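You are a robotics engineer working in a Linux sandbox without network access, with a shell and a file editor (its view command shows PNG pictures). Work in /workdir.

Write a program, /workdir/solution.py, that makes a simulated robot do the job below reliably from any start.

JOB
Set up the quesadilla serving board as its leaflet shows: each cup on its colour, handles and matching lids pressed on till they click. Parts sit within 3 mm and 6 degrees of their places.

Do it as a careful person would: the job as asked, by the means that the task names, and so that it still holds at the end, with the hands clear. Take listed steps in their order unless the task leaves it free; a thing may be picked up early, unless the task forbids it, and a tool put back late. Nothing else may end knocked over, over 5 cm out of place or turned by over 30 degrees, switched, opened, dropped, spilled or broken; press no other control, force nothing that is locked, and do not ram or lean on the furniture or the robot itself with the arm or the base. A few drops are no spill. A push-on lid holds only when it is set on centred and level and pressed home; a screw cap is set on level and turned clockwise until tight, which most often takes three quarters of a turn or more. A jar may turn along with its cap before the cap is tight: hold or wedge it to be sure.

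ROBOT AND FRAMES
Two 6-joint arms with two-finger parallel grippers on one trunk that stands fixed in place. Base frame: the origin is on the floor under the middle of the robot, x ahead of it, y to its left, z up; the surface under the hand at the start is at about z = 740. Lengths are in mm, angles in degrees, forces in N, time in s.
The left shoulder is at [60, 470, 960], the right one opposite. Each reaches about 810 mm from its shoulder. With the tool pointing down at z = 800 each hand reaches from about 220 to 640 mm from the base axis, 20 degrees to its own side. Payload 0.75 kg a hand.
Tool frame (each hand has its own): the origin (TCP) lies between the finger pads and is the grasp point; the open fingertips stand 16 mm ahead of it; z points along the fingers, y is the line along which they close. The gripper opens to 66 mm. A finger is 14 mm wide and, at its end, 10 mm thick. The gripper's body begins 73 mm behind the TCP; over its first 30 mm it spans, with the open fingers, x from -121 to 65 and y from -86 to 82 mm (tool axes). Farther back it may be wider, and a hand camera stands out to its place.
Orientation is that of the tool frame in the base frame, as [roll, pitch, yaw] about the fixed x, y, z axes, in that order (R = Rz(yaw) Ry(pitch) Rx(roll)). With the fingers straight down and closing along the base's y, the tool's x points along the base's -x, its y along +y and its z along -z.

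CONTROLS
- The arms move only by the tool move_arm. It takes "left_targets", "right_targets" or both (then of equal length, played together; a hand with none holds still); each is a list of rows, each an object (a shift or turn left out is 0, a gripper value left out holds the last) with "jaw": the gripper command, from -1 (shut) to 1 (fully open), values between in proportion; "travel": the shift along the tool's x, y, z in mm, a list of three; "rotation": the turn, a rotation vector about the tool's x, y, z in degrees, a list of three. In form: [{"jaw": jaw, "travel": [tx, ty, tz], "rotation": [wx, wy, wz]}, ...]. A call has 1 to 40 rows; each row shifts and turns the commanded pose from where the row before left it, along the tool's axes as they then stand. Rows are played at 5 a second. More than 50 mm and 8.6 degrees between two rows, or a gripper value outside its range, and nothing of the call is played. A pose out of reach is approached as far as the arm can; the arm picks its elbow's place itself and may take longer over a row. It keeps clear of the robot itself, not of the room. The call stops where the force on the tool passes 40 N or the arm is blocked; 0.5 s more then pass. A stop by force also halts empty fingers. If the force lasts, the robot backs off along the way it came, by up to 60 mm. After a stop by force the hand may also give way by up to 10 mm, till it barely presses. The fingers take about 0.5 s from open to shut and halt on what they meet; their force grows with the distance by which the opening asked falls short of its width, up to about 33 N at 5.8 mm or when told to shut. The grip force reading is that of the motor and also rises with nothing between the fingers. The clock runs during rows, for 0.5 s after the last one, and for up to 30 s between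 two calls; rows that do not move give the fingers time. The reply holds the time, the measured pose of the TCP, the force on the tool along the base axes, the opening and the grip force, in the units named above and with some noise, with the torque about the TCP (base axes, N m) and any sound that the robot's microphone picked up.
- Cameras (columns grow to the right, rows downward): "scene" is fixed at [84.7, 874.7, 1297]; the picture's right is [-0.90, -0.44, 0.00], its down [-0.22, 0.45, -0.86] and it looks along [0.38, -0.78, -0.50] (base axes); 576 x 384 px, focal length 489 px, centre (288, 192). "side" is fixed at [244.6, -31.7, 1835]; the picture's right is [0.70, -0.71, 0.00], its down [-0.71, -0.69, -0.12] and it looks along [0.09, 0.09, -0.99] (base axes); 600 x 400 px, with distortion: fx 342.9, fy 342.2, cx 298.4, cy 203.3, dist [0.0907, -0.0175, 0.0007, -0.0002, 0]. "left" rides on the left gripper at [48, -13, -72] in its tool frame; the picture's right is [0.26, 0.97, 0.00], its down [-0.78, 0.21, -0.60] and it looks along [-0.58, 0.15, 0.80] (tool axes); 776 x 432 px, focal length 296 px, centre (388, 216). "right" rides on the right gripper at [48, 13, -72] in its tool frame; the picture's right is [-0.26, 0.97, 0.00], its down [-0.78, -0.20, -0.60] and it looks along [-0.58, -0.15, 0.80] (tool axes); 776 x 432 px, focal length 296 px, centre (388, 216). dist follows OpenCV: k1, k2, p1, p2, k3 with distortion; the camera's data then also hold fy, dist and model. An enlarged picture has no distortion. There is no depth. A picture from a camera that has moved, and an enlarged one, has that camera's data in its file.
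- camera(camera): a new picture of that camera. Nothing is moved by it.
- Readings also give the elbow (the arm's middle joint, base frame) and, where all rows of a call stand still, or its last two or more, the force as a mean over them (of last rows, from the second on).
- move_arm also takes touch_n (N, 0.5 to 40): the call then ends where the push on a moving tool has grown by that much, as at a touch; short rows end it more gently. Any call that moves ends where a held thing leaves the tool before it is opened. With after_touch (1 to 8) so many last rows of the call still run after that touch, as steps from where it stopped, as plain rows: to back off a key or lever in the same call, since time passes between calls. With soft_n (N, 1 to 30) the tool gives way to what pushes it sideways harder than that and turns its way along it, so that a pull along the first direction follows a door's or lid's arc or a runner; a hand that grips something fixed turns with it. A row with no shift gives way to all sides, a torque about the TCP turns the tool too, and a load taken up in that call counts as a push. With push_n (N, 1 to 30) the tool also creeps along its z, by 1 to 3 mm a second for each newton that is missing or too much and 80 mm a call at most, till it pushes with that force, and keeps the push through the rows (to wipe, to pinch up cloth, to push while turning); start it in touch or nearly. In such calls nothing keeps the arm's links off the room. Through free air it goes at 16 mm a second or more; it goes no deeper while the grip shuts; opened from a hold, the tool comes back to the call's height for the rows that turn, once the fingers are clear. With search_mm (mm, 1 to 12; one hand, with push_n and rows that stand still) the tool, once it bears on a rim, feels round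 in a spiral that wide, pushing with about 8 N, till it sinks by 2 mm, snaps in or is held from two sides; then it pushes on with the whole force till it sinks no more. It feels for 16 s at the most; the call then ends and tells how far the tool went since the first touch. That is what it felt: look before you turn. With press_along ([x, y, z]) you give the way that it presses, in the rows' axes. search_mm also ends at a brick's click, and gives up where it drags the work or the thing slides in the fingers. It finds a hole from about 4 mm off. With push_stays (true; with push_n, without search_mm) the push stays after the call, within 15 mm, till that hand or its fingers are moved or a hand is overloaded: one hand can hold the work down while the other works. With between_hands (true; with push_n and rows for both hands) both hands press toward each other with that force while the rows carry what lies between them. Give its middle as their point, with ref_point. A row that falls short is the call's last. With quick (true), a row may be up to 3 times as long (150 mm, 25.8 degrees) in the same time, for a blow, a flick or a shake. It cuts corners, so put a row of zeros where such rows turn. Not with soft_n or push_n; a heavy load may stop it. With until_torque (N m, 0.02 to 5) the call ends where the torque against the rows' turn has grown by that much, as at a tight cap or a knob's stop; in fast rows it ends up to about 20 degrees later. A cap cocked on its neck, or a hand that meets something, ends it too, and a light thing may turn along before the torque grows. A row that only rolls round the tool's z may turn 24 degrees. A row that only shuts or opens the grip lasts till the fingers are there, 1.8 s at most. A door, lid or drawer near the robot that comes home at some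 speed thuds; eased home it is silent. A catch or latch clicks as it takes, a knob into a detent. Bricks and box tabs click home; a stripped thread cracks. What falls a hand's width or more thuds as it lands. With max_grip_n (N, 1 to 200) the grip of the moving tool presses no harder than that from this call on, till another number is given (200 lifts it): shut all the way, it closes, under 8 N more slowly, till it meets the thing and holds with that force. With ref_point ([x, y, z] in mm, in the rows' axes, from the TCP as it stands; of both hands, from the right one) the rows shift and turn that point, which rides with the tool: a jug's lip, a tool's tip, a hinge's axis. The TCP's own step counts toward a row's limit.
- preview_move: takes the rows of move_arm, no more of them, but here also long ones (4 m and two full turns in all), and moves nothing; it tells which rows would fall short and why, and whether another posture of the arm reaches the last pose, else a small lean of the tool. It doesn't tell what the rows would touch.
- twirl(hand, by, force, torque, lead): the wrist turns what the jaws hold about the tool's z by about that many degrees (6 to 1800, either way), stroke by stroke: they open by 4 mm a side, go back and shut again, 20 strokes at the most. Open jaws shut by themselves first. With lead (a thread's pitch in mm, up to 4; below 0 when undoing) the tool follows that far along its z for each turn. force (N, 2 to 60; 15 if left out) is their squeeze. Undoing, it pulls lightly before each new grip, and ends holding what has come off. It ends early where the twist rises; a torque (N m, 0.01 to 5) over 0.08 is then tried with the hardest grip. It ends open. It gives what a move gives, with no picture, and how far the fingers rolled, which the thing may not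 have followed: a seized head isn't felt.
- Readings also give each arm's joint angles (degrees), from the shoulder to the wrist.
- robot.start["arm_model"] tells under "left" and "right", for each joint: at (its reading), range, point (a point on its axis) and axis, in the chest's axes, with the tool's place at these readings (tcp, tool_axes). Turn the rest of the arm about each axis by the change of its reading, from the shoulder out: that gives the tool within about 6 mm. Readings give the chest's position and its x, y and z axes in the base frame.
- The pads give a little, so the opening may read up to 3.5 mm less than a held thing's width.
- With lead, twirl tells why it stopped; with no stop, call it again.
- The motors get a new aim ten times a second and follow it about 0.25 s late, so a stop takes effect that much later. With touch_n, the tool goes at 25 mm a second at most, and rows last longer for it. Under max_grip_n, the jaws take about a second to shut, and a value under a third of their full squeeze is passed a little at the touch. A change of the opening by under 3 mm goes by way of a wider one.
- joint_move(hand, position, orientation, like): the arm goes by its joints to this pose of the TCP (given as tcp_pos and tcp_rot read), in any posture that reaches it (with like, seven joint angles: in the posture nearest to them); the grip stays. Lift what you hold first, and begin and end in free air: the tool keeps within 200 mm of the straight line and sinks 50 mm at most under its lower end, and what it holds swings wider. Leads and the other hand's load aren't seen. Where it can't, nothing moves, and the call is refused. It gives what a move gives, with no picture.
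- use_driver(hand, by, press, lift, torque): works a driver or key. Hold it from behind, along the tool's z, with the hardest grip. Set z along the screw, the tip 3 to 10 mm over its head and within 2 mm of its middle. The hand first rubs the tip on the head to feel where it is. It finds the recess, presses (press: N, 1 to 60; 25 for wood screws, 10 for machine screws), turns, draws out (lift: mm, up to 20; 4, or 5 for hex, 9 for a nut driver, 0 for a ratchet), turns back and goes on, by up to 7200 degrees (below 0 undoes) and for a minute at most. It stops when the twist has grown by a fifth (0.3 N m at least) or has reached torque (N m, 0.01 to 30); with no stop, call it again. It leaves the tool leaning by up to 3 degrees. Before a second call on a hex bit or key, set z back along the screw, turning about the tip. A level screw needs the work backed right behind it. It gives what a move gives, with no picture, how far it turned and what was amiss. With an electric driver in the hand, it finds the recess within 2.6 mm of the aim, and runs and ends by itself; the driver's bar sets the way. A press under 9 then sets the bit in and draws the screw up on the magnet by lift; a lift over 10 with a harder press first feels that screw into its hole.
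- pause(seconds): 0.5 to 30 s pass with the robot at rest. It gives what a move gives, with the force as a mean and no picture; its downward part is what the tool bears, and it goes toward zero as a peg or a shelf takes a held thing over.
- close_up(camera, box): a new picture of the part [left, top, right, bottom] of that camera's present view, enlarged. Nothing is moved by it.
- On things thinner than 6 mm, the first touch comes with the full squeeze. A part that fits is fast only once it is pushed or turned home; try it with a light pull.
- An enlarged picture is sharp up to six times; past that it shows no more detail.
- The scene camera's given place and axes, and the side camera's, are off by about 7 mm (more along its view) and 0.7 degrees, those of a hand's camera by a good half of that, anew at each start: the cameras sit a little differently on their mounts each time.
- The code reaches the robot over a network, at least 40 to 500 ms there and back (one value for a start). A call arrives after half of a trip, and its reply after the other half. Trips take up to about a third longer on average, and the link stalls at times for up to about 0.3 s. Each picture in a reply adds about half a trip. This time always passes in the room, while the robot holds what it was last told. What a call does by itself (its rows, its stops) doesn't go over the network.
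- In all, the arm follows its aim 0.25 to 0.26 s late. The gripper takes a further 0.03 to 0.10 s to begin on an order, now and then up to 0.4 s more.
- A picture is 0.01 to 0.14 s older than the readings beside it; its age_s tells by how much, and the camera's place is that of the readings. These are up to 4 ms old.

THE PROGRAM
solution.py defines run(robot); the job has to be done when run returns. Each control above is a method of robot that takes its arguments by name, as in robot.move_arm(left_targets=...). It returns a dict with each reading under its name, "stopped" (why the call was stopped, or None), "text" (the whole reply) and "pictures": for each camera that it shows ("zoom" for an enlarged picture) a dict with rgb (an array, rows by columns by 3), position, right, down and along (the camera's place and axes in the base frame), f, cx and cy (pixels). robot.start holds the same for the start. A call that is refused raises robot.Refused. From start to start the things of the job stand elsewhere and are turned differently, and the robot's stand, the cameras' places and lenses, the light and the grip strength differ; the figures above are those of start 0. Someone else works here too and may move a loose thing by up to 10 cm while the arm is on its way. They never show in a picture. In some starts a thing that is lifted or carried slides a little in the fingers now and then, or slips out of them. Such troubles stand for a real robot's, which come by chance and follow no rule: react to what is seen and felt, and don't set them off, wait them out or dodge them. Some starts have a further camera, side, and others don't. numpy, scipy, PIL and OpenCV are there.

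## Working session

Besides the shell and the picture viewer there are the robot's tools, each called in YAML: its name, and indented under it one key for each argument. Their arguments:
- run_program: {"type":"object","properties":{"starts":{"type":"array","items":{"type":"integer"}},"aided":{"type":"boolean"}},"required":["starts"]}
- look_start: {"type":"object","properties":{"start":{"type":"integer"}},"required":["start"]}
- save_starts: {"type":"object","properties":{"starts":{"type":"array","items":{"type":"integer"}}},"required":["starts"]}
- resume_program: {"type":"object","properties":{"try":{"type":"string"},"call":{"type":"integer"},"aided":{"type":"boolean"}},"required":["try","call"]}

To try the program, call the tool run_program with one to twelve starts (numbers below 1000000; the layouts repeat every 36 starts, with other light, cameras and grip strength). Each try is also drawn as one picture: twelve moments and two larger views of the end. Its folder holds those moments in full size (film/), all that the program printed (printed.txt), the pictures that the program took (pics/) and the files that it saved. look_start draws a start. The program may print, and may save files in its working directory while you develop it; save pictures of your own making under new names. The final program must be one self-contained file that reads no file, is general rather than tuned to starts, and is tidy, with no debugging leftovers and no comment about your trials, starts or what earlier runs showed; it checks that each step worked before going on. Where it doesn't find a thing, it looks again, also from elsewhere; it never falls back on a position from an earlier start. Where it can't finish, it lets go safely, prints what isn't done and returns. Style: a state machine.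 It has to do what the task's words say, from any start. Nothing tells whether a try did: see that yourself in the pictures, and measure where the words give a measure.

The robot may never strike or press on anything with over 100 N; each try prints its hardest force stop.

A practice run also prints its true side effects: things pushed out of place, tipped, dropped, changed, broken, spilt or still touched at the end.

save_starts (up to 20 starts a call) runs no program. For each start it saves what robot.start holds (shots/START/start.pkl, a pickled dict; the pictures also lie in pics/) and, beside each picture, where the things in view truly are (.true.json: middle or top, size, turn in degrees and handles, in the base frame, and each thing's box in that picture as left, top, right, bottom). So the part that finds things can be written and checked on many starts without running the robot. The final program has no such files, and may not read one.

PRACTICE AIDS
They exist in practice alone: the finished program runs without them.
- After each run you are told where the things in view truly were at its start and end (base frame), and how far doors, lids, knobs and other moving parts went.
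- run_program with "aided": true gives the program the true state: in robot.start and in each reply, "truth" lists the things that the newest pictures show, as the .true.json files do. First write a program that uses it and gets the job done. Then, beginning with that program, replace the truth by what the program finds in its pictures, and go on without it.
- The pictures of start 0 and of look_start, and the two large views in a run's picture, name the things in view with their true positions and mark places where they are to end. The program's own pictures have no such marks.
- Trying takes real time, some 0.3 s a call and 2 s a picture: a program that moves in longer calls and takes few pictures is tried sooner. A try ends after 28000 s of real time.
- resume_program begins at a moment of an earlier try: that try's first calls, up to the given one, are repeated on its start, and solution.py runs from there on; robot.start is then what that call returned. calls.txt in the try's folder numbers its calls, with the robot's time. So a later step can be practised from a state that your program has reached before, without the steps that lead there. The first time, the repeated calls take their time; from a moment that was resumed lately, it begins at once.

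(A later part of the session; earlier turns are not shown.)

```bash
cd /workdir/dev; cat p3_seeing.py p4_arm.py
```

```text
# ---------------------------------------------------------------- finding things

class Plan:
    """A level grid over a part of the table, onto which views are laid."""

    def __init__(self, x0, x1, y0, y1, cell):
        self.cell, self.corner = cell, np.array([x0, y0], float)
        self.y, self.x = np.mgrid[y0:y1:cell, x0:x1:cell]

    def lay(self, view, image, z):
        """The image as it lies on the plane at height z, and where that plane is in sight."""
        points = np.stack([self.x, self.y, z + 0 * self.x], -1)
        pixels = view.project(points).astype(np.float32)
        ahead = (points - view.eye) @ view.frame[:3, 2] > 30
        free = cv2.remap(view.free, pixels, None, cv2.INTER_NEAREST, borderValue=0) * ahead
        return cv2.remap(image, pixels, None, cv2.INTER_LINEAR, borderMode=cv2.BORDER_REPLICATE), free.astype(np.float32)

    def correlate(self, maps, points, weights, yaw):
        """For each place of a turned pattern of points: the sum of the maps under them, with their weights."""
        cells = np.rint(apply(turn(2, yaw), points)[:, :2] / self.cell).astype(int)
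        half = np.abs(cells).max()
        total = 0
        for image, weight in zip(maps, weights):
            kernel = np.zeros((2 * half + 1, 2 * half + 1), np.float32)
            np.add.at(kernel, (cells[:, 1] + half, cells[:, 0] + half), weight)
            total = total + cv2.filter2D(image, -1, kernel, borderType=cv2.BORDER_CONSTANT)
        return total

    def peaks(self, scores, yaws, z, count, apart):
        """The best poses in a stack of score maps, one for each yaw."""
        scores = np.array(scores)
        best, found = scores.max(0), []
        for _ in range(count):
            row, column = np.unravel_index(best.argmax(), best.shape)
            x, y = self.x[row, column], self.y[row, column]
            found.append((float(best[row, column]), flat(x, y, z, yaws[scores[:, row, column].argmax()])))
            best[np.hypot(self.x - x, self.y - y) < apart] = -np.inf
        return found


def sweep_board(view, plan, yaws, marks):
    """Poses at which the board's marks match the slopes of brightness and redness in a view."""
    image, free = plan.lay(view, view.smooth(1.0), BOARD_Z - 2)
    image, free = cv2.GaussianBlur(image, (0, 0), 1.0), cv2.erode(free, np.ones((3, 3)))
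    maps = []
    for channel in (0, 1):
        slope = [cv2.Sobel(image[..., channel], -1, *order) / 8 for order in ((1, 0), (0, 1))]
        maps += [s / (np.hypot(*slope) + 0.05) * free for s in slope]
    scores = []
    for yaw in yaws:
        inward = apply(turn(2, yaw), marks[:, 6:9])
        weights = [inward[:, axis] * marks[:, 9 + channel] * marks[:, 12] for channel in (0, 1) for axis in (0, 1)]
        scores.append(plan.correlate(maps, marks[:, :3], weights, yaw) / marks[:, 12].sum())
    return plan.peaks(scores, yaws, BOARD_Z, 4, 20)


def about(frame, T, sigma):
    """Nudges of T that amount to nudges of another frame with the given standard deviations."""
    D = inv(frame) @ T
    R, p = D[:3, :3].T, D[:3, 3]
    swing = np.cross(np.eye(3), p).T * RAD
    return np.block([[R, R @ swing], [np.zeros((3, 3)), R]]) * np.asarray(sigma, float)


class Calibration:
    """What turns one arm's readings into true poses: joint offsets, a last small nudge, the camera's mount."""

    SPREAD = np.array([1.5, 1.5, 1.5, 2.5, 2.5, 2.5, 1.0, 1.0, 1.0, 0.3, 0.3, 0.3])

    def __init__(self, hand):
        self.hand, self.values, self.mount = hand, np.zeros(12), nominal_mount(hand)

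    def true(self, reading, values=None):
        values = self.values if values is None else values
        return nudge(forward(self.hand, inverse(self.hand, reading) + values[:6]), values[6:])

    def reading(self, true):
        return forward(self.hand, inverse(self.hand, true @ inv(nudge(np.eye(4), self.values[6:]))) - self.values[:6])

    def view(self, picture, hand_shape):
        reading = camera_frame(picture) @ inv(nominal_mount(self.hand))
        tool = self.true(reading)
        view = View(picture, tool @ self.mount, [(hand_shape, tool)])
        view.reading, view.tool = reading, tool
        return view

    def fit_mount(self, picture, opening):
        """Finds the camera's place on the hand from the fingers' outline."""
        nominal = nominal_mount(self.hand)
        fit = track([View(picture, nominal)], fingers(opening, True), np.eye(4), [4, 3, 4, 0.35, 0.35, 0.35])
        if fit.support > 0.65:
            self.mount = inv(fit.T) @ nominal
        return fit.support > 0.65


class Sighting:
    """The board's pose in a hand's tool frame, at a reading of that arm."""

    def __init__(self, calibration, view, fit):
        self.calibration, self.reading, self.board = calibration, view.reading, inv(view.tool) @ fit.T
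        noise = about(view.tool, fit.T, [0.4, 0.4, 0.4, 0.12, 0.12, 0.12])
        covariance = np.linalg.inv(fit.information + 1e-4 * np.eye(6)) + noise @ noise.T
        self.whiten = np.linalg.cholesky(np.linalg.inv(covariance)).T


def calibrate(calibrations, sightings, board):
    """Adjusts both arms and the board's place to all sightings; returns the board and each sighting's misfit."""
    def misfits(x):
        placed = flat(x[0], x[1], BOARD_Z, x[2])
        values = {c: x[3 + 12 * i:15 + 12 * i] for i, c in enumerate(calibrations)}
        return np.array([s.whiten @ offset(s.calibration.true(s.reading, values[s.calibration]) @ s.board, placed)
                         for s in sightings])

    spread = np.tile(Calibration.SPREAD, len(calibrations))
    start = np.concatenate([[board[0, 3], board[1, 3], yaw_of(board)]] + [c.values for c in calibrations])
    x = least_squares(lambda x: np.r_[misfits(x).ravel(), x[3:] / spread], start, xtol=1e-5, ftol=1e-5).x
    for i, calibration in enumerate(calibrations):
        calibration.values = x[3 + 12 * i:15 + 12 * i]
    return flat(x[0], x[1], BOARD_Z, x[2]), np.sqrt((misfits(x) ** 2).mean(1))


def ramp(value, zero, one):
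    return np.clip((value - zero) / (one - zero), 0, 1)


def colours(view):
    """How well each pixel fits each of the things' colours, judged against the table's colour in that view."""
    if not view.classes:
        features = view.smooth(0.8)
        laid, free = Plan(280, 720, -520, 480, 6.0).lay(view, features, TABLE_Z)
        sample = laid[free > 0]
        if len(sample) > 100:
            sample = sample[(sample[:, 2] > 0.09) & (np.abs(sample[:, 1] - 0.13) < 0.14)
                            & (sample[:, 0] > 0.8 * np.percentile(sample[:, 0], 85))]
        table = np.median(sample, 0) if len(sample) > 60 else np.array([1.9, 0.14, 0.2])
        light, red, yellow = (features[..., 0] / table[0]) ** 2, features[..., 1] - table[1], features[..., 2] - table[2]
        pale = ramp(yellow / table[2], -0.25, -0.55) * ramp(red, 0.08, 0.02) * ramp(red, -0.32, -0.24)
        view.classes = {
            "red": ramp(red, 0.3, 0.45) * ramp(yellow, 0.25, 0.1),
            "green": ramp(red, -0.14, -0.26) * ramp(yellow, -0.1, 0.02),
            "white": pale * ramp(light, 0.5, 0.75) * ramp(yellow, -0.42, -0.32),
            "grey": pale * ramp(light, 1.15, 0.95) * ramp(light, 0.2, 0.3) * ramp(red, -0.03, -0.09),
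            "black": ramp(light, 0.45, 0.3) * ramp(np.abs(red + 0.08), 0.2, 0.12) * ramp(yellow, 0.02, -0.06),
            "orange": ramp(yellow / table[2], 0.6, 1.5) * ramp(red, -0.12, -0.04) * ramp(light, 0.25, 0.45),
        }
    return view.classes


def patch(x0, x1, y0, y1, step=4.0):
    return np.array([(x, y, 0) for x in np.arange(x0, x1 + 0.1, step) for y in np.arange(y0, y1 + 0.1, step)])


def bar(x0, x1, y):
    """Points along both sides of a part, from x0 to x1 on either end."""
    return np.array([(x * sx, y * sy, 0) for x in np.arange(x0, x1 + 0.1, 3) for sx in (1, -1) for sy in (1, -1)])


DISC = np.vstack([ring(6, 6), ring(13, 12), ring(20, 18)])
# For each sort of thing: the yaws to try, and level layers (height, points with its colour, points without).
PATTERNS = {
    "cup": ((0,), [(28, DISC, ring(35, 30))]),
    "lid": ((0,), [(9, DISC, ring(33, 30))]),
    "handle": (range(0, 180, 8), [(35, bar(0, 45, 2), np.vstack([bar(0, 45, 17), bar(60, 66, 2)]))]),
    "quesadilla": (range(0, 180, 8), [(50, bar(0, 20, 1.5), bar(0, 20, 13)), (40, bar(28, 38, 1.5), bar(28, 38, 13)),
                                      (24, bar(44, 50, 1.5), bar(60, 66, 1.5))]),
    "rack": (range(0, 360, 6), [(18, np.vstack([patch(-66, 66, -92, -48), bar(66, 69, 0), bar(66, 69, 20)]),
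                                 np.vstack([patch(-70, 70, -108, -104), patch(80, 84, -95, 45), patch(-84, -80, -95, 45),
                                            patch(-70, 70, 56, 60)]))]),
}


def mosaic(views, plan, colour, z):
    """How well the colour fits each cell of a level plane, by the views that see it best."""
    total, weight = 0, 1e-3
    for view in views:
        image, free = plan.lay(view, colours(view)[colour].astype(np.float32), z)
        height = view.eye[2] - z
        distance = np.sqrt((plan.x - view.eye[0]) ** 2 + (plan.y - view.eye[1]) ** 2 + height ** 2)
        quality = free * (height / distance) ** 4 * (300 / distance) ** 2
        total, weight = total + image * quality, weight + quality
    return (total / weight).astype(np.float32)


def sweep_colour(views, plan, kind, count, floor=TABLE_Z):
    """The poses at which a thing's colour pattern fits best, with their scores."""
    yaws, layers = PATTERNS[kind.name]
    scores = 0
    for z, inside, outside in layers:
        image = mosaic(views, plan, kind.colour, floor + z)
        weights = np.r_[np.full(len(inside), 1 / len(inside)), np.full(len(outside), -1 / len(outside))] / len(layers)
        scores = scores + np.array([plan.correlate([image], np.vstack([inside, outside]), [weights], yaw) for yaw in yaws])
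    return plan.peaks(scores, yaws, floor, count, 20)


def best_views(views, shape, T, count, blockers=()):
    """The views that show most of a shape, most closely and from above."""
    points = apply(T, shape.corners[::max(1, len(shape.corners) // 24)])

    def worth(view):
        ray = view.eye - points.mean(0)
        return view.sees(points, blockers).mean() ** 3 * (ray[2] / norm(ray)) / max(norm(ray), 150)
    ranked = sorted(((worth(view), i) for i, view in enumerate(views)), reverse=True)[:count]
    return [views[i] for value, i in ranked if value > 0.25 * ranked[0][0] and value > 1e-4]


# ---------------------------------------------------------------- moving an arm

LIMITS = np.array([[-100, -110, 18.5, -150, 12, -170], [100, -13, 160, 150, 120, 170]], float)
WIDE_OPEN = 66.0
CLEAR_Z = 848.0


class Trouble(Exception):
    """A step did not go as it should."""


def within_limits(q, slack=0.0):
    return bool((q > LIMITS[0] - slack).all() and (q < LIMITS[1] + slack).all())


def can_reach(hand, T, slack=0.0):
    return norm(wrist(hand, T)) < REACH + slack and within_limits(inverse(hand, T), slack)


def drawn_in(hand, T, spare=0.0):
    """The pose, drawn level toward the shoulder as far as is needed to reach it."""
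    w = wrist(hand, T)
    room = np.sqrt(max((REACH - spare) ** 2 - w[2] ** 2, 1.0))
    return shift(*(w[:2] * min(0.0, room / norm(w[:2]) - 1))) @ T


def heading(hand, point):
    way = np.asarray(point, float) - SHOULDER[hand]
    return np.arctan2(way[1], way[0]) / RAD


def parked(hand):
    point = (340, 500 * SIDE[hand], 1030)
    return flat(*point, heading(hand, point)) @ pose(DOWN)


def peering(hand, point, distance, yaw=0.0, lean=0.0):
    """A pose from which the hand's camera sees a point, clear of the fingers. The line of sight is turned
    by yaw from the arm's heading and leans by lean, and also outward as far as the arm needs."""
    sight = turn(2, yaw) @ turn(1, -lean) @ pose(DOWN) @ shift(z=-distance) @ turn(1, 14) @ shift(*-nominal_mount(hand)[:3, 3])
    for outward in range(0, 60, 3):
        T = flat(*point, heading(hand, point)) @ turn(1, -outward) @ sight
        if can_reach(hand, T):
            return T
    return None


def line(A, B, step, twist=0.0):
    """Poses from after A up to B. The twist is the part of the turn that is made about the upright."""
    rest = rotvec(inv(A) @ turn(2, -twist) @ B)
    count = int(max(1, np.ceil(max(norm(B[:3, 3] - A[:3, 3]) / step, (abs(twist) + norm(rest)) / (0.2 * step)))))
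    return [pose(turn(2, twist * t)[:3, :3] @ A[:3, :3] @ rot(rest * t), A[:3, 3] + t * (B[:3, 3] - A[:3, 3]))
            for t in np.arange(1, count + 1) / count]


def swing(hand, A, B, step):
    """A way from A to B that keeps a held part upright, or else one on which all joints turn evenly."""
    qa, qb = inverse(hand, A), inverse(hand, B)
    near = (qb[0] - qa[0]) - (qb[5] - qa[5])
    D = B[:3, :3] @ A[:3, :3].T
    twist = np.arctan2(D[1, 0] - D[0, 1], D[0, 0] + D[1, 1]) / RAD
    twist += 360 * round((near - twist) / 360)
    way = [drawn_in(hand, T, -4.0) for T in line(A, B, step, twist)]
    joints = np.array([qa] + [inverse(hand, T) for T in way])
    if within_limits(joints, 3.5) and np.abs(np.diff(joints, axis=0)).max() < 30:
        return way
    return [forward(hand, q) for q in np.linspace(qa, qb, len(way) + 2)[1:]]


class Arm:
    """One arm. Poses given to it are true ones. Its joints stick, so each is commanded ahead of where it
    is to come to rest, by a lead that depends on the way it moves; a trim takes up the rest."""

    LEADS = np.array([[-0.15, 0.0, -0.7, -0.15, -0.25, -0.2], [0.15, -0.35, -0.05, 0.2, 0.25, 0.2]])
    SLACK = np.array([[0.08, 0.5, 0.25, 0.15, 0.15, 0.15], [0.08, 0.12, 0.25, 0.15, 0.15, 0.15]])
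    EASY = np.array([0, -0.9, -0.5, 0, 0, 0])
    located = True

    def __init__(self, robot, hand):
        self.robot, self.hand, self.calibration = robot, hand, Calibration(hand)
        self.rising, self.lifting_lead = np.ones(6, bool), -2.3
        self.bias, self.load, self.sounds = np.zeros(3), None, []
        self.take(robot.start)
        self.lose_command()

    def take(self, reply):
        self.reply, self.opening = reply, reply[self.hand + "_opening"]
        turned = Rotation.from_euler("xyz", reply[self.hand + "_tcp_rot"], degrees=True).as_matrix()
        self.reading = pose(turned, reply[self.hand + "_tcp_pos"] + self.bias)
        self.hear(reply)

    def hear(self, reply):
        heard = " ".join(re.findall("^heard.*", reply["text"], re.MULTILINE))
        self.sounds += [(sound, self.reading) for sound in re.findall("snap|click|pop", heard)]

    def clicked(self):
        """Whether the last sound was that of something going home."""
        return bool(self.sounds) and self.sounds[-1][0] != "pop"

    def lose_command(self, lag=0.0):
        """A push or a stop of either arm sets the commanded pose anew, to about the measured one."""
        self.command = forward(self.hand, inverse(self.hand, self.reading) + lag)
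        self.trim, self.anchored = np.zeros(3), False

    @property
    def tool(self):
        return self.calibration.true(self.reading)

    T = tool

    def look(self):
        reply = self.robot.camera(camera=self.hand)
        self.picture = reply["pictures"][self.hand]
        self.hear(reply)
        view = self.calibration.view(self.picture, fingers(round(self.opening)))
        self.bias = self.bias + np.clip(0.2 * (view.reading - self.reading)[:3, 3], -0.05, 0.05)
        self.reading = view.reading
        return view

    def play(self, rows, **options):
        """Plays rows; returns why they were cut short, if they were."""
        for first in range(0, len(rows), 40):
            self.take(self.robot.move_arm(**{self.hand + "_targets": rows[first:first + 40]}, **options))
            stopped = self.reply["stopped"] or ("out of reach" if "out of reach" in self.reply["text"] else None)
            if stopped or "push_n" in options or "touch_n" in options:
                self.lose_command(self.EASY * bool(self.reply["stopped"]))
                return stopped
        return None

    def rows_to(self, command):
        rows = []
        for T in line(self.command, command, 42.0):
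            step, self.command = offset(self.command, T), T
            rows.append({"travel": step[:3].tolist(), "rotation": step[3:].tolist()})
        return rows

    def follow(self, poses, rest=1, jaws=None, learn=True, **options):
        """Moves through the poses, one in each row."""
        q, rows = inverse(self.hand, self.reading), []
        first = q[1]
        for T in poses:
            aim = self.calibration.reading(T)
            target = inverse(self.hand, aim)
            self.rising = target - q > np.where(self.rising, -self.SLACK[0], self.SLACK[1])
            q = np.where((target > q) == self.rising, target, q)
            lead = np.where(self.rising, self.LEADS[1], self.LEADS[0])
            lever = norm(wrist(self.hand, aim)[:2]) / 500
            lead[1] += 0.0 if self.rising[1] else self.lifting_lead * lever
            rows += self.rows_to(shift(*self.trim) @ forward(self.hand, target + lead))
        if jaws is not None:
            rows[0]["jaw"] = jaw_value(jaws)
        stopped = self.play(rows + [{}] * rest, **options)
        if stopped or norm((aim - self.reading)[:3, 3]) > 35:
            raise Trouble(f"the {self.hand} arm did not get there: {stopped or 'it is held back'}")
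        reached = inverse(self.hand, self.reading)
        if learn and not self.rising[1]:
            self.lifting_lead += 0.4 * np.clip(target[1] - reached[1], -1, 1) * (reached[1] < first - 0.5)
            learn, reached[1] = reached[1] > first - 2, target[1]
        if learn:
            self.trim = np.clip(self.trim + 0.6 * (aim - forward(self.hand, reached))[:3, 3], -12, 12)

    def move(self, T, step, **options):
        self.follow(line(self.tool, T, step), **options)

    def settle(self, T, within):
        """Comes down to a pose, and corrects itself till it is that near to it, without rising again."""
        sunk = 0.0
        for _ in range(6):
            self.move(shift(z=sunk) @ T, 2.5)
            too_high = (self.tool - T)[2, 3]
            if apart(self.tool, T) < within and too_high < within + 0.7 or abs(too_high) > 4.5 or self.clicked():
                break
            self.trim[2] += 0.4 * max(0.0, sunk - too_high)
            sunk = min(sunk, too_high)

    def lift(self, height):
        """Goes straight up, gently at first."""
        A = self.tool
        self.move(shift(z=8) @ A, 3, learn=False)
        self.trim[:2] += 0.7 * np.clip((A - self.tool)[:2, 3], -5, 5)
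        self.follow(line(shift(z=8) @ A, shift(z=18) @ A, 5) + line(shift(z=18) @ A, shift(z=height) @ A, 10), learn=self.anchored)

    def press(self, force, **options):
        """Pushes straight down; tells whether a click was heard."""
        if not self.rising[1]:
            self.play(self.easing())
        down = -UP @ self.tool[:3, :3]
        if not self.play([{}] * (3 if options else 8), push_n=force, press_along=down.tolist(), **options) and force > 5:
            self.play([{"travel": (1.5 * down).tolist()}] * 5, touch_n=0.5)
        return self.clicked()

    def holds(self, kind):
        return max(kind.width - 4, 1.0) < self.opening < kind.width + 2.5

    def travel(self, T, jaws=None):
        """Goes to a pose, over all that stands on the table."""
        points = np.vstack([FINGER_WEDGE] + [solid.corners for solid in HAND_BODY]
                           + ([apply(self.load.local, self.load.kind.shape.corners)] if self.load else []))

        def raised(P):
            return drawn_in(self.hand, shift(z=max(0.0, CLEAR_Z - apply(P, points)[:, 2].min())) @ P, -4.0)

        A, step = self.tool, 30.0 if self.load else 40.0
        up, over = raised(A), raised(T)
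        if not self.anchored:
            self.follow(line(A, up, step), learn=False)
            self.anchor()
            A = up = self.tool
        across = [raised(P) for P in swing(self.hand, up, over, step)]
        self.follow(line(A, up, step) + across + [over] + line(over, T, 0.7 * step), rest=2, jaws=jaws)

    def anchor(self):
        """Makes the commanded pose known again."""
        self.command = drawn_in(self.hand, self.command, 3.0)
        angles = Rotation.from_matrix(self.command[:3, :3]).as_euler("xyz", degrees=True)
        self.take(self.robot.joint_move(hand=self.hand, position=self.command[:3, 3].tolist(), orientation=angles.tolist(),
                                        like=list(self.reply[self.hand + "_joint angles"])))
        self.trim, self.anchored = np.zeros(3), True

    def easing(self):
        """Rows that take the strain off the joints, so that the hand doesn't spring."""
        self.rising[1] = True
        return self.rows_to(forward(self.hand, inverse(self.hand, self.reading) + self.EASY))

    def set_jaws(self, opening, squeeze=200.0):
        """A stop by force halts the jaws too, and then they are told again."""
        for _ in range(3):
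            if not self.play(self.easing() + [{"jaw": jaw_value(opening)}, {}], max_grip_n=squeeze):
                break


def jaw_value(opening):
    return float(np.clip(2 * opening / WIDE_OPEN - 1, -1, 1))
```

```bash
cd /workdir/dev; cat lg.sh; cat x1.py; cat t7.py; cat mo.py; ls /workdir/runs | tail -15
```

```text
#!/bin/bash
# lg.sh RUN [from to]: short log, or the full log between two call numbers
d=$(ls -d /workdir/runs/$1* /tmp/mock/$1 2>/dev/null|head -1)
if [ -z "$2" ]; then grep -e '=====' -e 'play push' -e '!!' -e 'RELEASE' -e heard -e 'out of reach' -e checked -e shown -e 'spot' $d/log.txt | sed -e 's/ | stopped in row . (.* hand)//' -e 's/play push_n=/P/' -e 's/ search_mm=/s/' -e 's/ grip [0-9.]*//' -e 's/the \(left\|right\) went:/went/' -e 's/  */ /g' | cut -c1-170
else awk -v a=$2 -v b=$3 '$1>=a && $1<=b' $d/log.txt | sed 's/  */ /g' | cut -c1-220; fi
import rec, devlog
def run(robot):
    robot=rec.Recorder(robot); say=devlog.hook(globals(),robot); J=Job(robot); J.run(); print(robot.n,'calls',round(robot.t))
import sys,numpy as np, sol as S, snaps, cv2, t6
from sol import *
def unmoved(a,b,T):
    strip=apply(T,np.insert(50*ring(1,160)[8:73,:2],1,0,axis=1))
    mask=np.zeros(a.size[::-1],np.uint8)
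    cv2.polylines(mask,[a.project(strip).astype(np.int32)],False,1,15)
    mask*=cv2.erode(a.free,np.ones((9,9))); mask[:14]=0; mask[-14:]=0
    A,B=(np.ascontiguousarray(v.smooth(1.0)[...,0]) for v in (a,b))
    pts=cv2.goodFeaturesToTrack(A,10,0.08,9,mask=mask,blockSize=7)
    out=[]
    for x,y in pts.reshape(-1,2).astype(int):
        out.append(cv2.matchTemplate(B[y-9:y+10,x-9:x+10],A[y-7:y+8,x-7:x+8],cv2.TM_CCOEFF_NORMED).max())
    return np.array(out)
for run in sys.argv[1:]:
    R=snaps.Run('/workdir/runs/'+run); res=[]
    for c in t6.carries(R):
        sh=[x for x in R.snaps if x['state']=='SHOW' and x['hand']==c[0]['hand'] and 0<c[0]['n']-x['n']<14]
        c=sh[-1:]+c; a=R.view(c[0]); T=c[0]['things'][c[0]['part']][1]
        res.append('%d%s:'%(c[0]['n'],'S'*len(sh))+','.join('%.2f'%np.median(unmoved(a,R.view(x),T)) for x in c[1:4]))
    print(run,' '.join(res))
import sys,cv2,dbg
d=sys.argv[1]; ids=[int(x) for x in sys.argv[2].split(',')]; cols=int(sys.argv[3]) if len(sys.argv)>3 else 2; s=float(sys.argv[4]) if len(sys.argv)>4 else 1
dbg.grid([cv2.imread(f'{d}/dbg/{i:03d}.jpg') for i in ids],cols,s=s)
018_start9
019_start15
019_start3
020_start0
020_start10
020_start11
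020_start12
020_start15
020_start16
020_start17
020_start18
020_start19
020_start3
020_start7
020_start8
```

```bash
cd /workdir/dev; bash lg.sh 020_start16 | tail -30; bash lg.sh 020_start16 725 745 | cut -c1-220
```

```text
772 spot quesadilla 0.21(495,572,89) 0.21(496,498,90) 0.20(361,693,92) 0.19(455,445,5) 0.19(479,557,81) 0.18(192,657,89) 0.18(360,721,91)
776 spot quesadilla 0.20(578,491,93) 0.18(609,483,179) 0.18(682,320,158) 0.17(626,482,179) 0.17(349,735,89) 0.17(659,497,83) 0.16(598,745,65)
783 spot quesadilla 0.08(232,-393,67) 0.05(211,-397,60) 0.05(234,-397,40) 0.04(231,-366,51)
787 spot quesadilla 0.24(728,38,80) 0.22(720,-117,93) 0.19(762,-97,20) 0.18(760,-44,47) 0.18(757,-55,18) 0.18(716,-51,95) 0.17(779,-130,161)
791 spot quesadilla 0.03(229,-491,53)
795 spot quesadilla 0.17(732,-112,40) 0.17(739,-105,40) 0.15(756,-120,177) 0.15(713,-128,45) 0.13(703,-148,67) 0.10(701,-105,8) 0.08(672,-99,-1)
799 spot quesadilla 0.11(201,-639,-6) 0.09(195,-542,81) 0.09(231,-619,66) 0.08(251,-636,17)
803 spot quesadilla 
807 spot quesadilla 
811 spot quesadilla 0.27(769,-107,-2) 0.24(766,-86,8) 0.18(744,-88,5) 0.17(734,56,10) 0.17(696,160,22) 0.17(756,-138,132) 0.16(711,149,69)
815 spot quesadilla 0.08(232,-390,68) 0.08(203,-418,63) 0.05(227,-360,59) 0.05(249,-400,23)
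819 spot quesadilla 0.26(726,33,80) 0.24(733,60,81) 0.22(720,-117,93) 0.19(761,-43,47) 0.19(714,55,20) 0.18(721,-110,64) 0.18(744,-70,75)
823 spot quesadilla 0.17(218,-502,90) 0.05(226,-491,47)
827 spot quesadilla 0.17(738,-105,40) 0.16(714,-153,68) 0.15(715,-127,48) 0.14(757,-120,176) 0.11(702,-106,10) 0.09(683,-102,1) 0.08(688,-117,27)
831 spot quesadilla 0.10(258,-627,34) 0.10(201,-639,-4) 0.09(229,-618,68) 0.09(196,-559,86)
835 spot quesadilla 
842 spot quesadilla 0.19(398,444,88) 0.19(587,317,28) 0.18(606,326,24) 0.08(403,398,96) 0.07(405,384,93)
846 spot quesadilla 0.29(678,323,158) 0.22(638,328,9) 0.18(706,170,138) 0.15(734,27,143) 0.12(600,320,42) 0.11(667,303,72) 0.10(642,317,34)
850 spot quesadilla 0.26(451,406,1) 0.20(428,406,0) 0.20(397,406,0) 0.17(500,452,91) 0.15(359,470,88) 0.14(402,495,89) 0.14(493,441,64)
854 spot quesadilla 0.37(682,320,157) 0.23(652,451,83) 0.23(701,161,93) 0.21(643,334,167) 0.19(599,340,-2) 0.19(567,445,89) 0.18(337,504,90)
858 spot quesadilla 0.23(493,497,88) 0.20(495,543,90) 0.20(359,743,93) 0.19(192,662,89) 0.18(613,361,145) 0.18(495,587,89) 0.18(453,444,-177)
862 spot quesadilla 0.20(579,492,93) 0.20(682,320,158) 0.19(664,506,89) 0.17(349,749,89) 0.17(348,698,89) 0.16(626,482,179) 0.16(577,686,89)
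866 checked spoon [-0.0 0.3 -0.1 0.2 -0.7 0.3] ok TRUE [-0.2 -0.7 -2.3] yaw 0 tilt 0
866 checked spoon [ 0.0 -0.1 -0.3 0.4 -0.3 -0.8] ok TRUE [ 0.0 -1.7 -2.3] yaw 0 tilt 0
866 checked spoon [-0.0 0.1 -0.4 1.3 -0.9 -0.2] ok TRUE [ 0.2 -1.6 -2.3] yaw 0 tilt 0
870 checked quesadilla [-1.2 0.5 -0.5 0.2 0.0 0.1] ok TRUE [-1.6 -0.4 0.6] yaw 0 tilt 0
870 checked quesadilla [ 1.4 0.0 -0.3 -0.4 -0.0 0.5] ok TRUE [-1.7 -1.4 0.6] yaw 0 tilt 0
870 checked quesadilla [-2.0 -0.4 -0.4 0.1 -0.0 0.6] ok TRUE [-2.6 -0.4 0.6] yaw 0 tilt 0
870 !! Not done: a quesadilla is not in its place.
871 !! 871 calls 1792
725 play max_grip_n=200.0 [394.4 76.2 822.4] op 20.1 grip 0.0 F [ 1.0 -2.3 1.0] 
725 -- WITHDRAW
726 move l 3 [394.4 76.2 830.4] err [-1.3 0.3 0.1] 0.2 Fz -3.3 op 20.1 
727 move l 4 [394.4 76.2 854.4] err [-0.8 -0.4 0.7] 0.3 Fz -3.3 op 20.1 
728 move l 4 [365.9 75.5 893.2] err [-0.6 -1.2 -0.5] 0.1 Fz -1.7 op 65.8 
728 -- CHECK
729 fit 286 board sup 0.64 seen 491 share 0.64 d [-0.0 -0.4 0.3 0.0 0.1 -0.0] at [390.8 7.7 764.3]
730 move l 16 [404.7 47.4 878.1] err [ 0.6 -1.5 -0.2] 0.4 Fz -1.2 op 65.8 
731 fit 287 board sup 0.62 seen 642 share 0.78 d [ 0.6 0.2 0.3 0.1 -0.0 -0.2] at [391.0 7.1 764.3]
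731 fit 288 quesadilla sup 0.66 seen 340 share 0.86 d [-3.4 0.1 -0.2 0.0 -0.0 0.6] at [387.6 75.7 764.0]
731 checked quesadilla [-1.6 0.1 -0.2 0.0 -0.0 0.6] ok TRUE [-1.6 -0.4 0.6] yaw 0 tilt 0
731 ===== quesadilla from [681.2 321.8 740.1] to [-97.5 0.0] left cost 4.8 lean 24 open 25
732 move l 17 [636.2 339.5 847.2] err [ 0.4 -0.7 0.4] 0.2 Fz 1.3 op 65.8 
733 fit 289 quesadilla sup 0.52 seen 206 share 1.00 d [ 0.1 -0.3 1.0 -0.1 0.0 0.9] at [681.2 322.2 743.0]
734 move l 4 [673.7 324.9 827.0] err [-1.4 -1.4 0.8] 0.4 Fz 1.2 op 65.8 
735 fit 290 quesadilla sup 0.45 seen 352 share 0.88 d [-0.2 0.4 0.6 -0.0 0.0 -0.0] at [681.3 321.7 742.6]
735 !! APPROACH: the quesadilla is not where it was
735 -- RECOVER
737 move l 3 [672.5 323.3 835.9] err [ 0.9 -0.1 0.1] 0.4 Fz -4.0 op 65.8 
738 move l 5 [672.5 323.3 867.9] err [-0.6 -1.1 -1.1] 0.3 Fz -3.1 op 65.8 
738 -- SEARCH
739 move l 1 [671.9 322.2 866.8] err [0.2 0.1 1.0] 0.1 Fz -2.8 op 65.8 
741 move l 11 [623.5 355.6 980.9] err [ 0.1 -1.0 -0.8] 0.2 Fz -2.1 op 65.8 
743 move l 18 [612.1 335.8 979.8] err [-0.6 0.4 0.8] 0.4 Fz 1.7 op 65.8 
744 spot quesadilla 0.40(681,322,158) 0.29(652,333,154) 0.28(685,320,156) 0.23(645,332,166) 0.18(577,443,89) 0.16(713,147,116) 0.14(576,523,89)
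744 -- SEARCH
745 move l 23 [379.2 20.9 988.9] err [-1.2 -0.2 -0.0] 0.5 Fz 0.5 op 65.8 
```

```bash
cd /workdir/dev; python mo.py /workdir/runs/020_start16 289,290 1 1.0; cat devlog.py; cat snaps.py; cat rec.py
```

```text
"dev only: logging hooks, applied to the solution's globals"
import numpy as np, cv2, os, dbg, types, time, builtins, pickle
np.set_printoptions(suppress=True,precision=1,linewidth=220,floatmode='fixed')
def hook(g,robot,pics=True):
    S=types.SimpleNamespace(**g); Arm,World,Job=g['Arm'],g['World'],g['Job']
    os.makedirs('dbg',exist_ok=True); log=open('log.txt','w'); st={'quiet':0}
    def say(*a): print(robot.n,*a,file=log,flush=True)
    def pr(*a): say('!!',*a); builtins.print(robot.n,*a)
    g['say']=say; g['print']=pr
    follow=Arm.follow
    def f(s,poses,*a,**k):
        try: return follow(s,poses,*a,**k)
        finally:
            T=s.tool; W=poses[-1]
            say('move',s.hand[0],len(poses),W[:3,3],'err',T[:3,3]-W[:3,3],'%.1f'%S.norm(S.rotvec(T@S.inv(W))),'Fz',s.reply[s.hand+'_contact_force'][2],'op',s.opening,sound(s.reply))
    Arm.follow=f
    def sound(r):
        t=[l for l in r['text'].split('\n') if not l.startswith(('left_','right_','time_s','chest')) and l.strip() and 'joints allow' not in l]
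        return ' | '.join(t).replace('; the commanded pose is now the measured one','').replace('tool went since the first touch','went').replace('it sank and bears again, or is held from two sides','sank')[:300]
    play=Arm.play
    def p(s,rows,**k):
        r=play(s,rows,**k)
        if k: say('play',' '.join('%s=%s'%(a,b) for a,b in k.items() if a!='press_along'),s.tool[:3,3],'op',s.opening,'grip',s.reply[s.hand+'_grip_force'],'F',np.array(s.reply[s.hand+'_contact_force']),sound(s.reply))
        return r
    Arm.play=p
    fit=World.fit; cnt=[0]
    def w(s,views,thing,T,sigma,*a,**k):
        r=fit(s,views,thing,T,sigma,*a,**k)
        if st['quiet']: return r
        cnt[0]+=1
        say('fit',cnt[0],thing.kind.title,'sup %.2f seen %.0f share %.2f'%(r.support,r.seen,r.share),'d',S.offset(T,r.T),'at',r.T[:3,3])
        if pics:
            im=np.hstack([dbg.draw(S,v,[(s.shape(thing),r.T,s.blockers(thing,r.T))]+([(S.fingers(round(thing.carrier.opening),True),views[0].tool)] if v is not views[0] and isinstance(thing.carrier,Arm) else [])) for v in views[:2]]); cv2.putText(im,'%d #%d %s %.2f'%(robot.n,cnt[0],thing.kind.title,r.support),(5,425),0,.6,(0,255,0),2)
            cv2.imwrite('dbg/%03d.jpg'%cnt[0],im)
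        return r
    World.fit=w
    track=g['track']
    def tr(views,shape,T,sigma,*a,**k):
        r=track(views,shape,T,sigma,*a,**k)
        if len(shape.corners)==len(S.fingers(10,True).corners): say('fingers sup %.2f seen %.0f'%(r.support,r.seen),S.offset(T,r.T))
        return r
    g['track']=tr
    spot=World.spot
    def sp(s,views,plan,thing,*a):
        st['quiet']+=1
        try: r=spot(s,views,plan,thing,*a)
        finally: st['quiet']-=1
        say('spot',thing.kind.title,' '.join('%.2f(%d,%d,%d)'%(m,T[0,3],T[1,3],S.yaw_of(T)) for m,T in r[:7])); return r
    World.spot=sp
    look=Arm.look; snaps=open('snaps.pkl','wb')
    def lk(s):
        v=look(s); J=st.get('job')
        if J:
            W=J.world; allt=[W.board,W.rack]+W.parts
            pickle.dump(dict(n=robot.n,hand=s.hand,frame=v.frame,tool=v.tool,op=s.opening,state=st['state'],part=allt.index(J.part) if J.part else -1,truth=getattr(robot,'truth',None),cal=(s.calibration.values,s.calibration.mount),
              things=[(t.kind.title,t.T.copy() if t.located else None,'table' if t.carrier is None else 'hand' if isinstance(t.carrier,Arm) else t.carrier.kind.name) for t in allt]),snaps); snaps.flush()
        return v
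    Arm.look=lk
    known={}
    def true_offset(seat):
        T=getattr(robot,'truth',None); T=T['things'] if isinstance(T,dict) else T or []
        for t in T:
            if t['name']=='serving board': known['B']=S.flat(*t['centre'][:2],764,t['yaw'])
        if 'B' not in known or not seat.located: return ''
        B=known['B']; B=B if abs((S.yaw_of(B)-S.yaw_of(seat.carrier.T)+180)%360-180)<90 else B@S.turn(2,180)
        B=S.flat(*B[:3,3],S.yaw_of(B)); P=B@seat.local@S.shift(z=seat.kind.height/2)
        c=[t for t in T if seat.kind.name in t['name'] and S.norm(np.array(t['centre'])-P[:3,3])<25]
        return 'TRUE %s yaw %.0f tilt %s'%(S.apply(S.inv(P),c[0]['centre']),(c[0]['yaw']-S.yaw_of(B)+90)%180-90,c[0]['tilt']) if c else ''
    step=Job.step
    def stp(s,state):
        n=st['state']=state.name; st['job']=s
        if n=='APPROACH': say('=====',s.part.kind.title,'from',s.part.T[:3,3],'to',s.seat.local[:2,3],'' if s.seat is s.goal else 'RELAY',s.carry.hand,'cost %.1f lean %.0f open %.0f'%(s.carry.cost,180-S.lean_of(s.carry.held),s.carry.grip.opening))
        elif n=='RELEASE': say('--',n,'height %.1f'%s.height(),'off',(s.arm.load.T-s.target())[:2,3])
        elif n!='CHOOSE': say('--',n)
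        before=list(s.unchecked); was=s.arm.load and s.arm.load.local
        r=step(s,state)
        if n=='SHOW': say('shown',s.arm.load.kind.title,S.offset(was,s.arm.load.local))
        for part,seat in before if n=='CHECK' else ():
            if (part,seat) not in s.unchecked: say('checked',part.kind.title,min((S.offset(seat.local@S.turn(2,a),part.local) for a in (0,180)),key=lambda e:S.norm(e[3:]) if not part.kind.round else 0) if part.located else 'LOST','ok' if seat.part else 'NOT OK' if seat is s.goal else '-',true_offset(seat))
        return r
    Job.step=stp
    return say
"views of a run with the things as believed then"
import pickle, rec, sol as S, numpy as np
KINDS={k.title:k for k in [S.BOARD,S.RACK,S.HANDLE,S.DIVIDER,S.SPOON,S.QUESADILLA,*S.CUPS.values(),*S.LIDS.values()]}
class Run:
        s.snaps=[]
        with open(path+'/snaps.pkl','rb') as f:
            try:
                while True: s.snaps.append(pickle.load(f))
            except EOFError: pass
        s.calls=[c for c in rec.load(path) if not isinstance(c[2],str)]; s.by={x['n']:x for x in s.snaps}
        s.cal={x['hand']:x['cal'] for x in s.snaps}
    def picture(s,x): return rec.unpack(s.calls[x['n']][2])['pictures'][x['hand']]
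    def view(s,x):
        C=S.Calibration(x['hand']); C.values,C.mount=s.cal[x['hand']] if x['state']=='CALIBRATE' else x['cal']
        return C.view(s.picture(x),S.fingers(round(x['op'])))
    def world(s,x):
        W=S.World(); allt=[W.board,W.rack]+W.parts
        for t,(name,T,c) in zip(allt,x['things']):
            t.carrier=t.local=None
            if T is not None: t.put(T,{'board':W.board,'rack':W.rack}.get(c))
            t.where=c
        return W,allt
"dev only: record every call and reply; replay them offline"
import pickle, numpy as np, cv2, os, time
class Recorder:
    def __init__(s,robot):
        s._r=robot; s.start=robot.start; s.Refused=robot.Refused; s.n=0; s.f=open('rec.pkl','wb'); pickle.dump(('start',{},robot.start),s.f); s.t=0; s.truth=None
    def __getattr__(s,name):
        fn=getattr(s._r,name)
        def call(**k):
            t=time.time()
            try: r=fn(**k)
            except s.Refused as e:
                pickle.dump((name,k,str(e)),s.f); s.f.flush(); raise
            s.n+=1; s.t+=time.time()-t
            q=dict(r)
            if r.get('pictures') and r.get('truth'): s.truth=r['truth']
            if r.get('pictures'): q['pictures']={c:{**p,'rgb':cv2.imencode('.png',p['rgb'],[cv2.IMWRITE_PNG_COMPRESSION,1])[1]} for c,p in r['pictures'].items()}
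            pickle.dump((name,k,q),s.f); s.f.flush(); return r
        return call
def load(path):
    out=[]
    with open(os.path.join(path,'rec.pkl'),'rb') as f:
        while True:
            try: out.append(pickle.load(f))
            except EOFError: return out
def unpack(r):
    if isinstance(r,dict) and r.get('pictures'):
        r=dict(r); r['pictures']={c:{**p,'rgb':p['rgb'] if p['rgb'].ndim==3 else cv2.imdecode(p['rgb'],1)} for c,p in r['pictures'].items()}
    return r
class End(BaseException): pass
class Replay:
    class Refused(Exception): pass
    def __init__(s,path,stop=10**9):
        s.log=load(path); s.start=s.log[0][2]; s.n=0; s.i=0; s.stop=stop
    def __getattr__(s,name):
        def call(**k):
            s.i+=1
            if s.i>=len(s.log) or s.n>=s.stop: raise End('end of record')
            nm,kk,r=s.log[s.i]
            if nm!=name or set(kk)!=set(k): raise End(f'diverged at {s.n+1}: {name} {list(k)} vs {nm} {list(kk)}')
            if isinstance(r,str): raise s.Refused(r)
            s.n+=1; return unpack(r)
        return call
```

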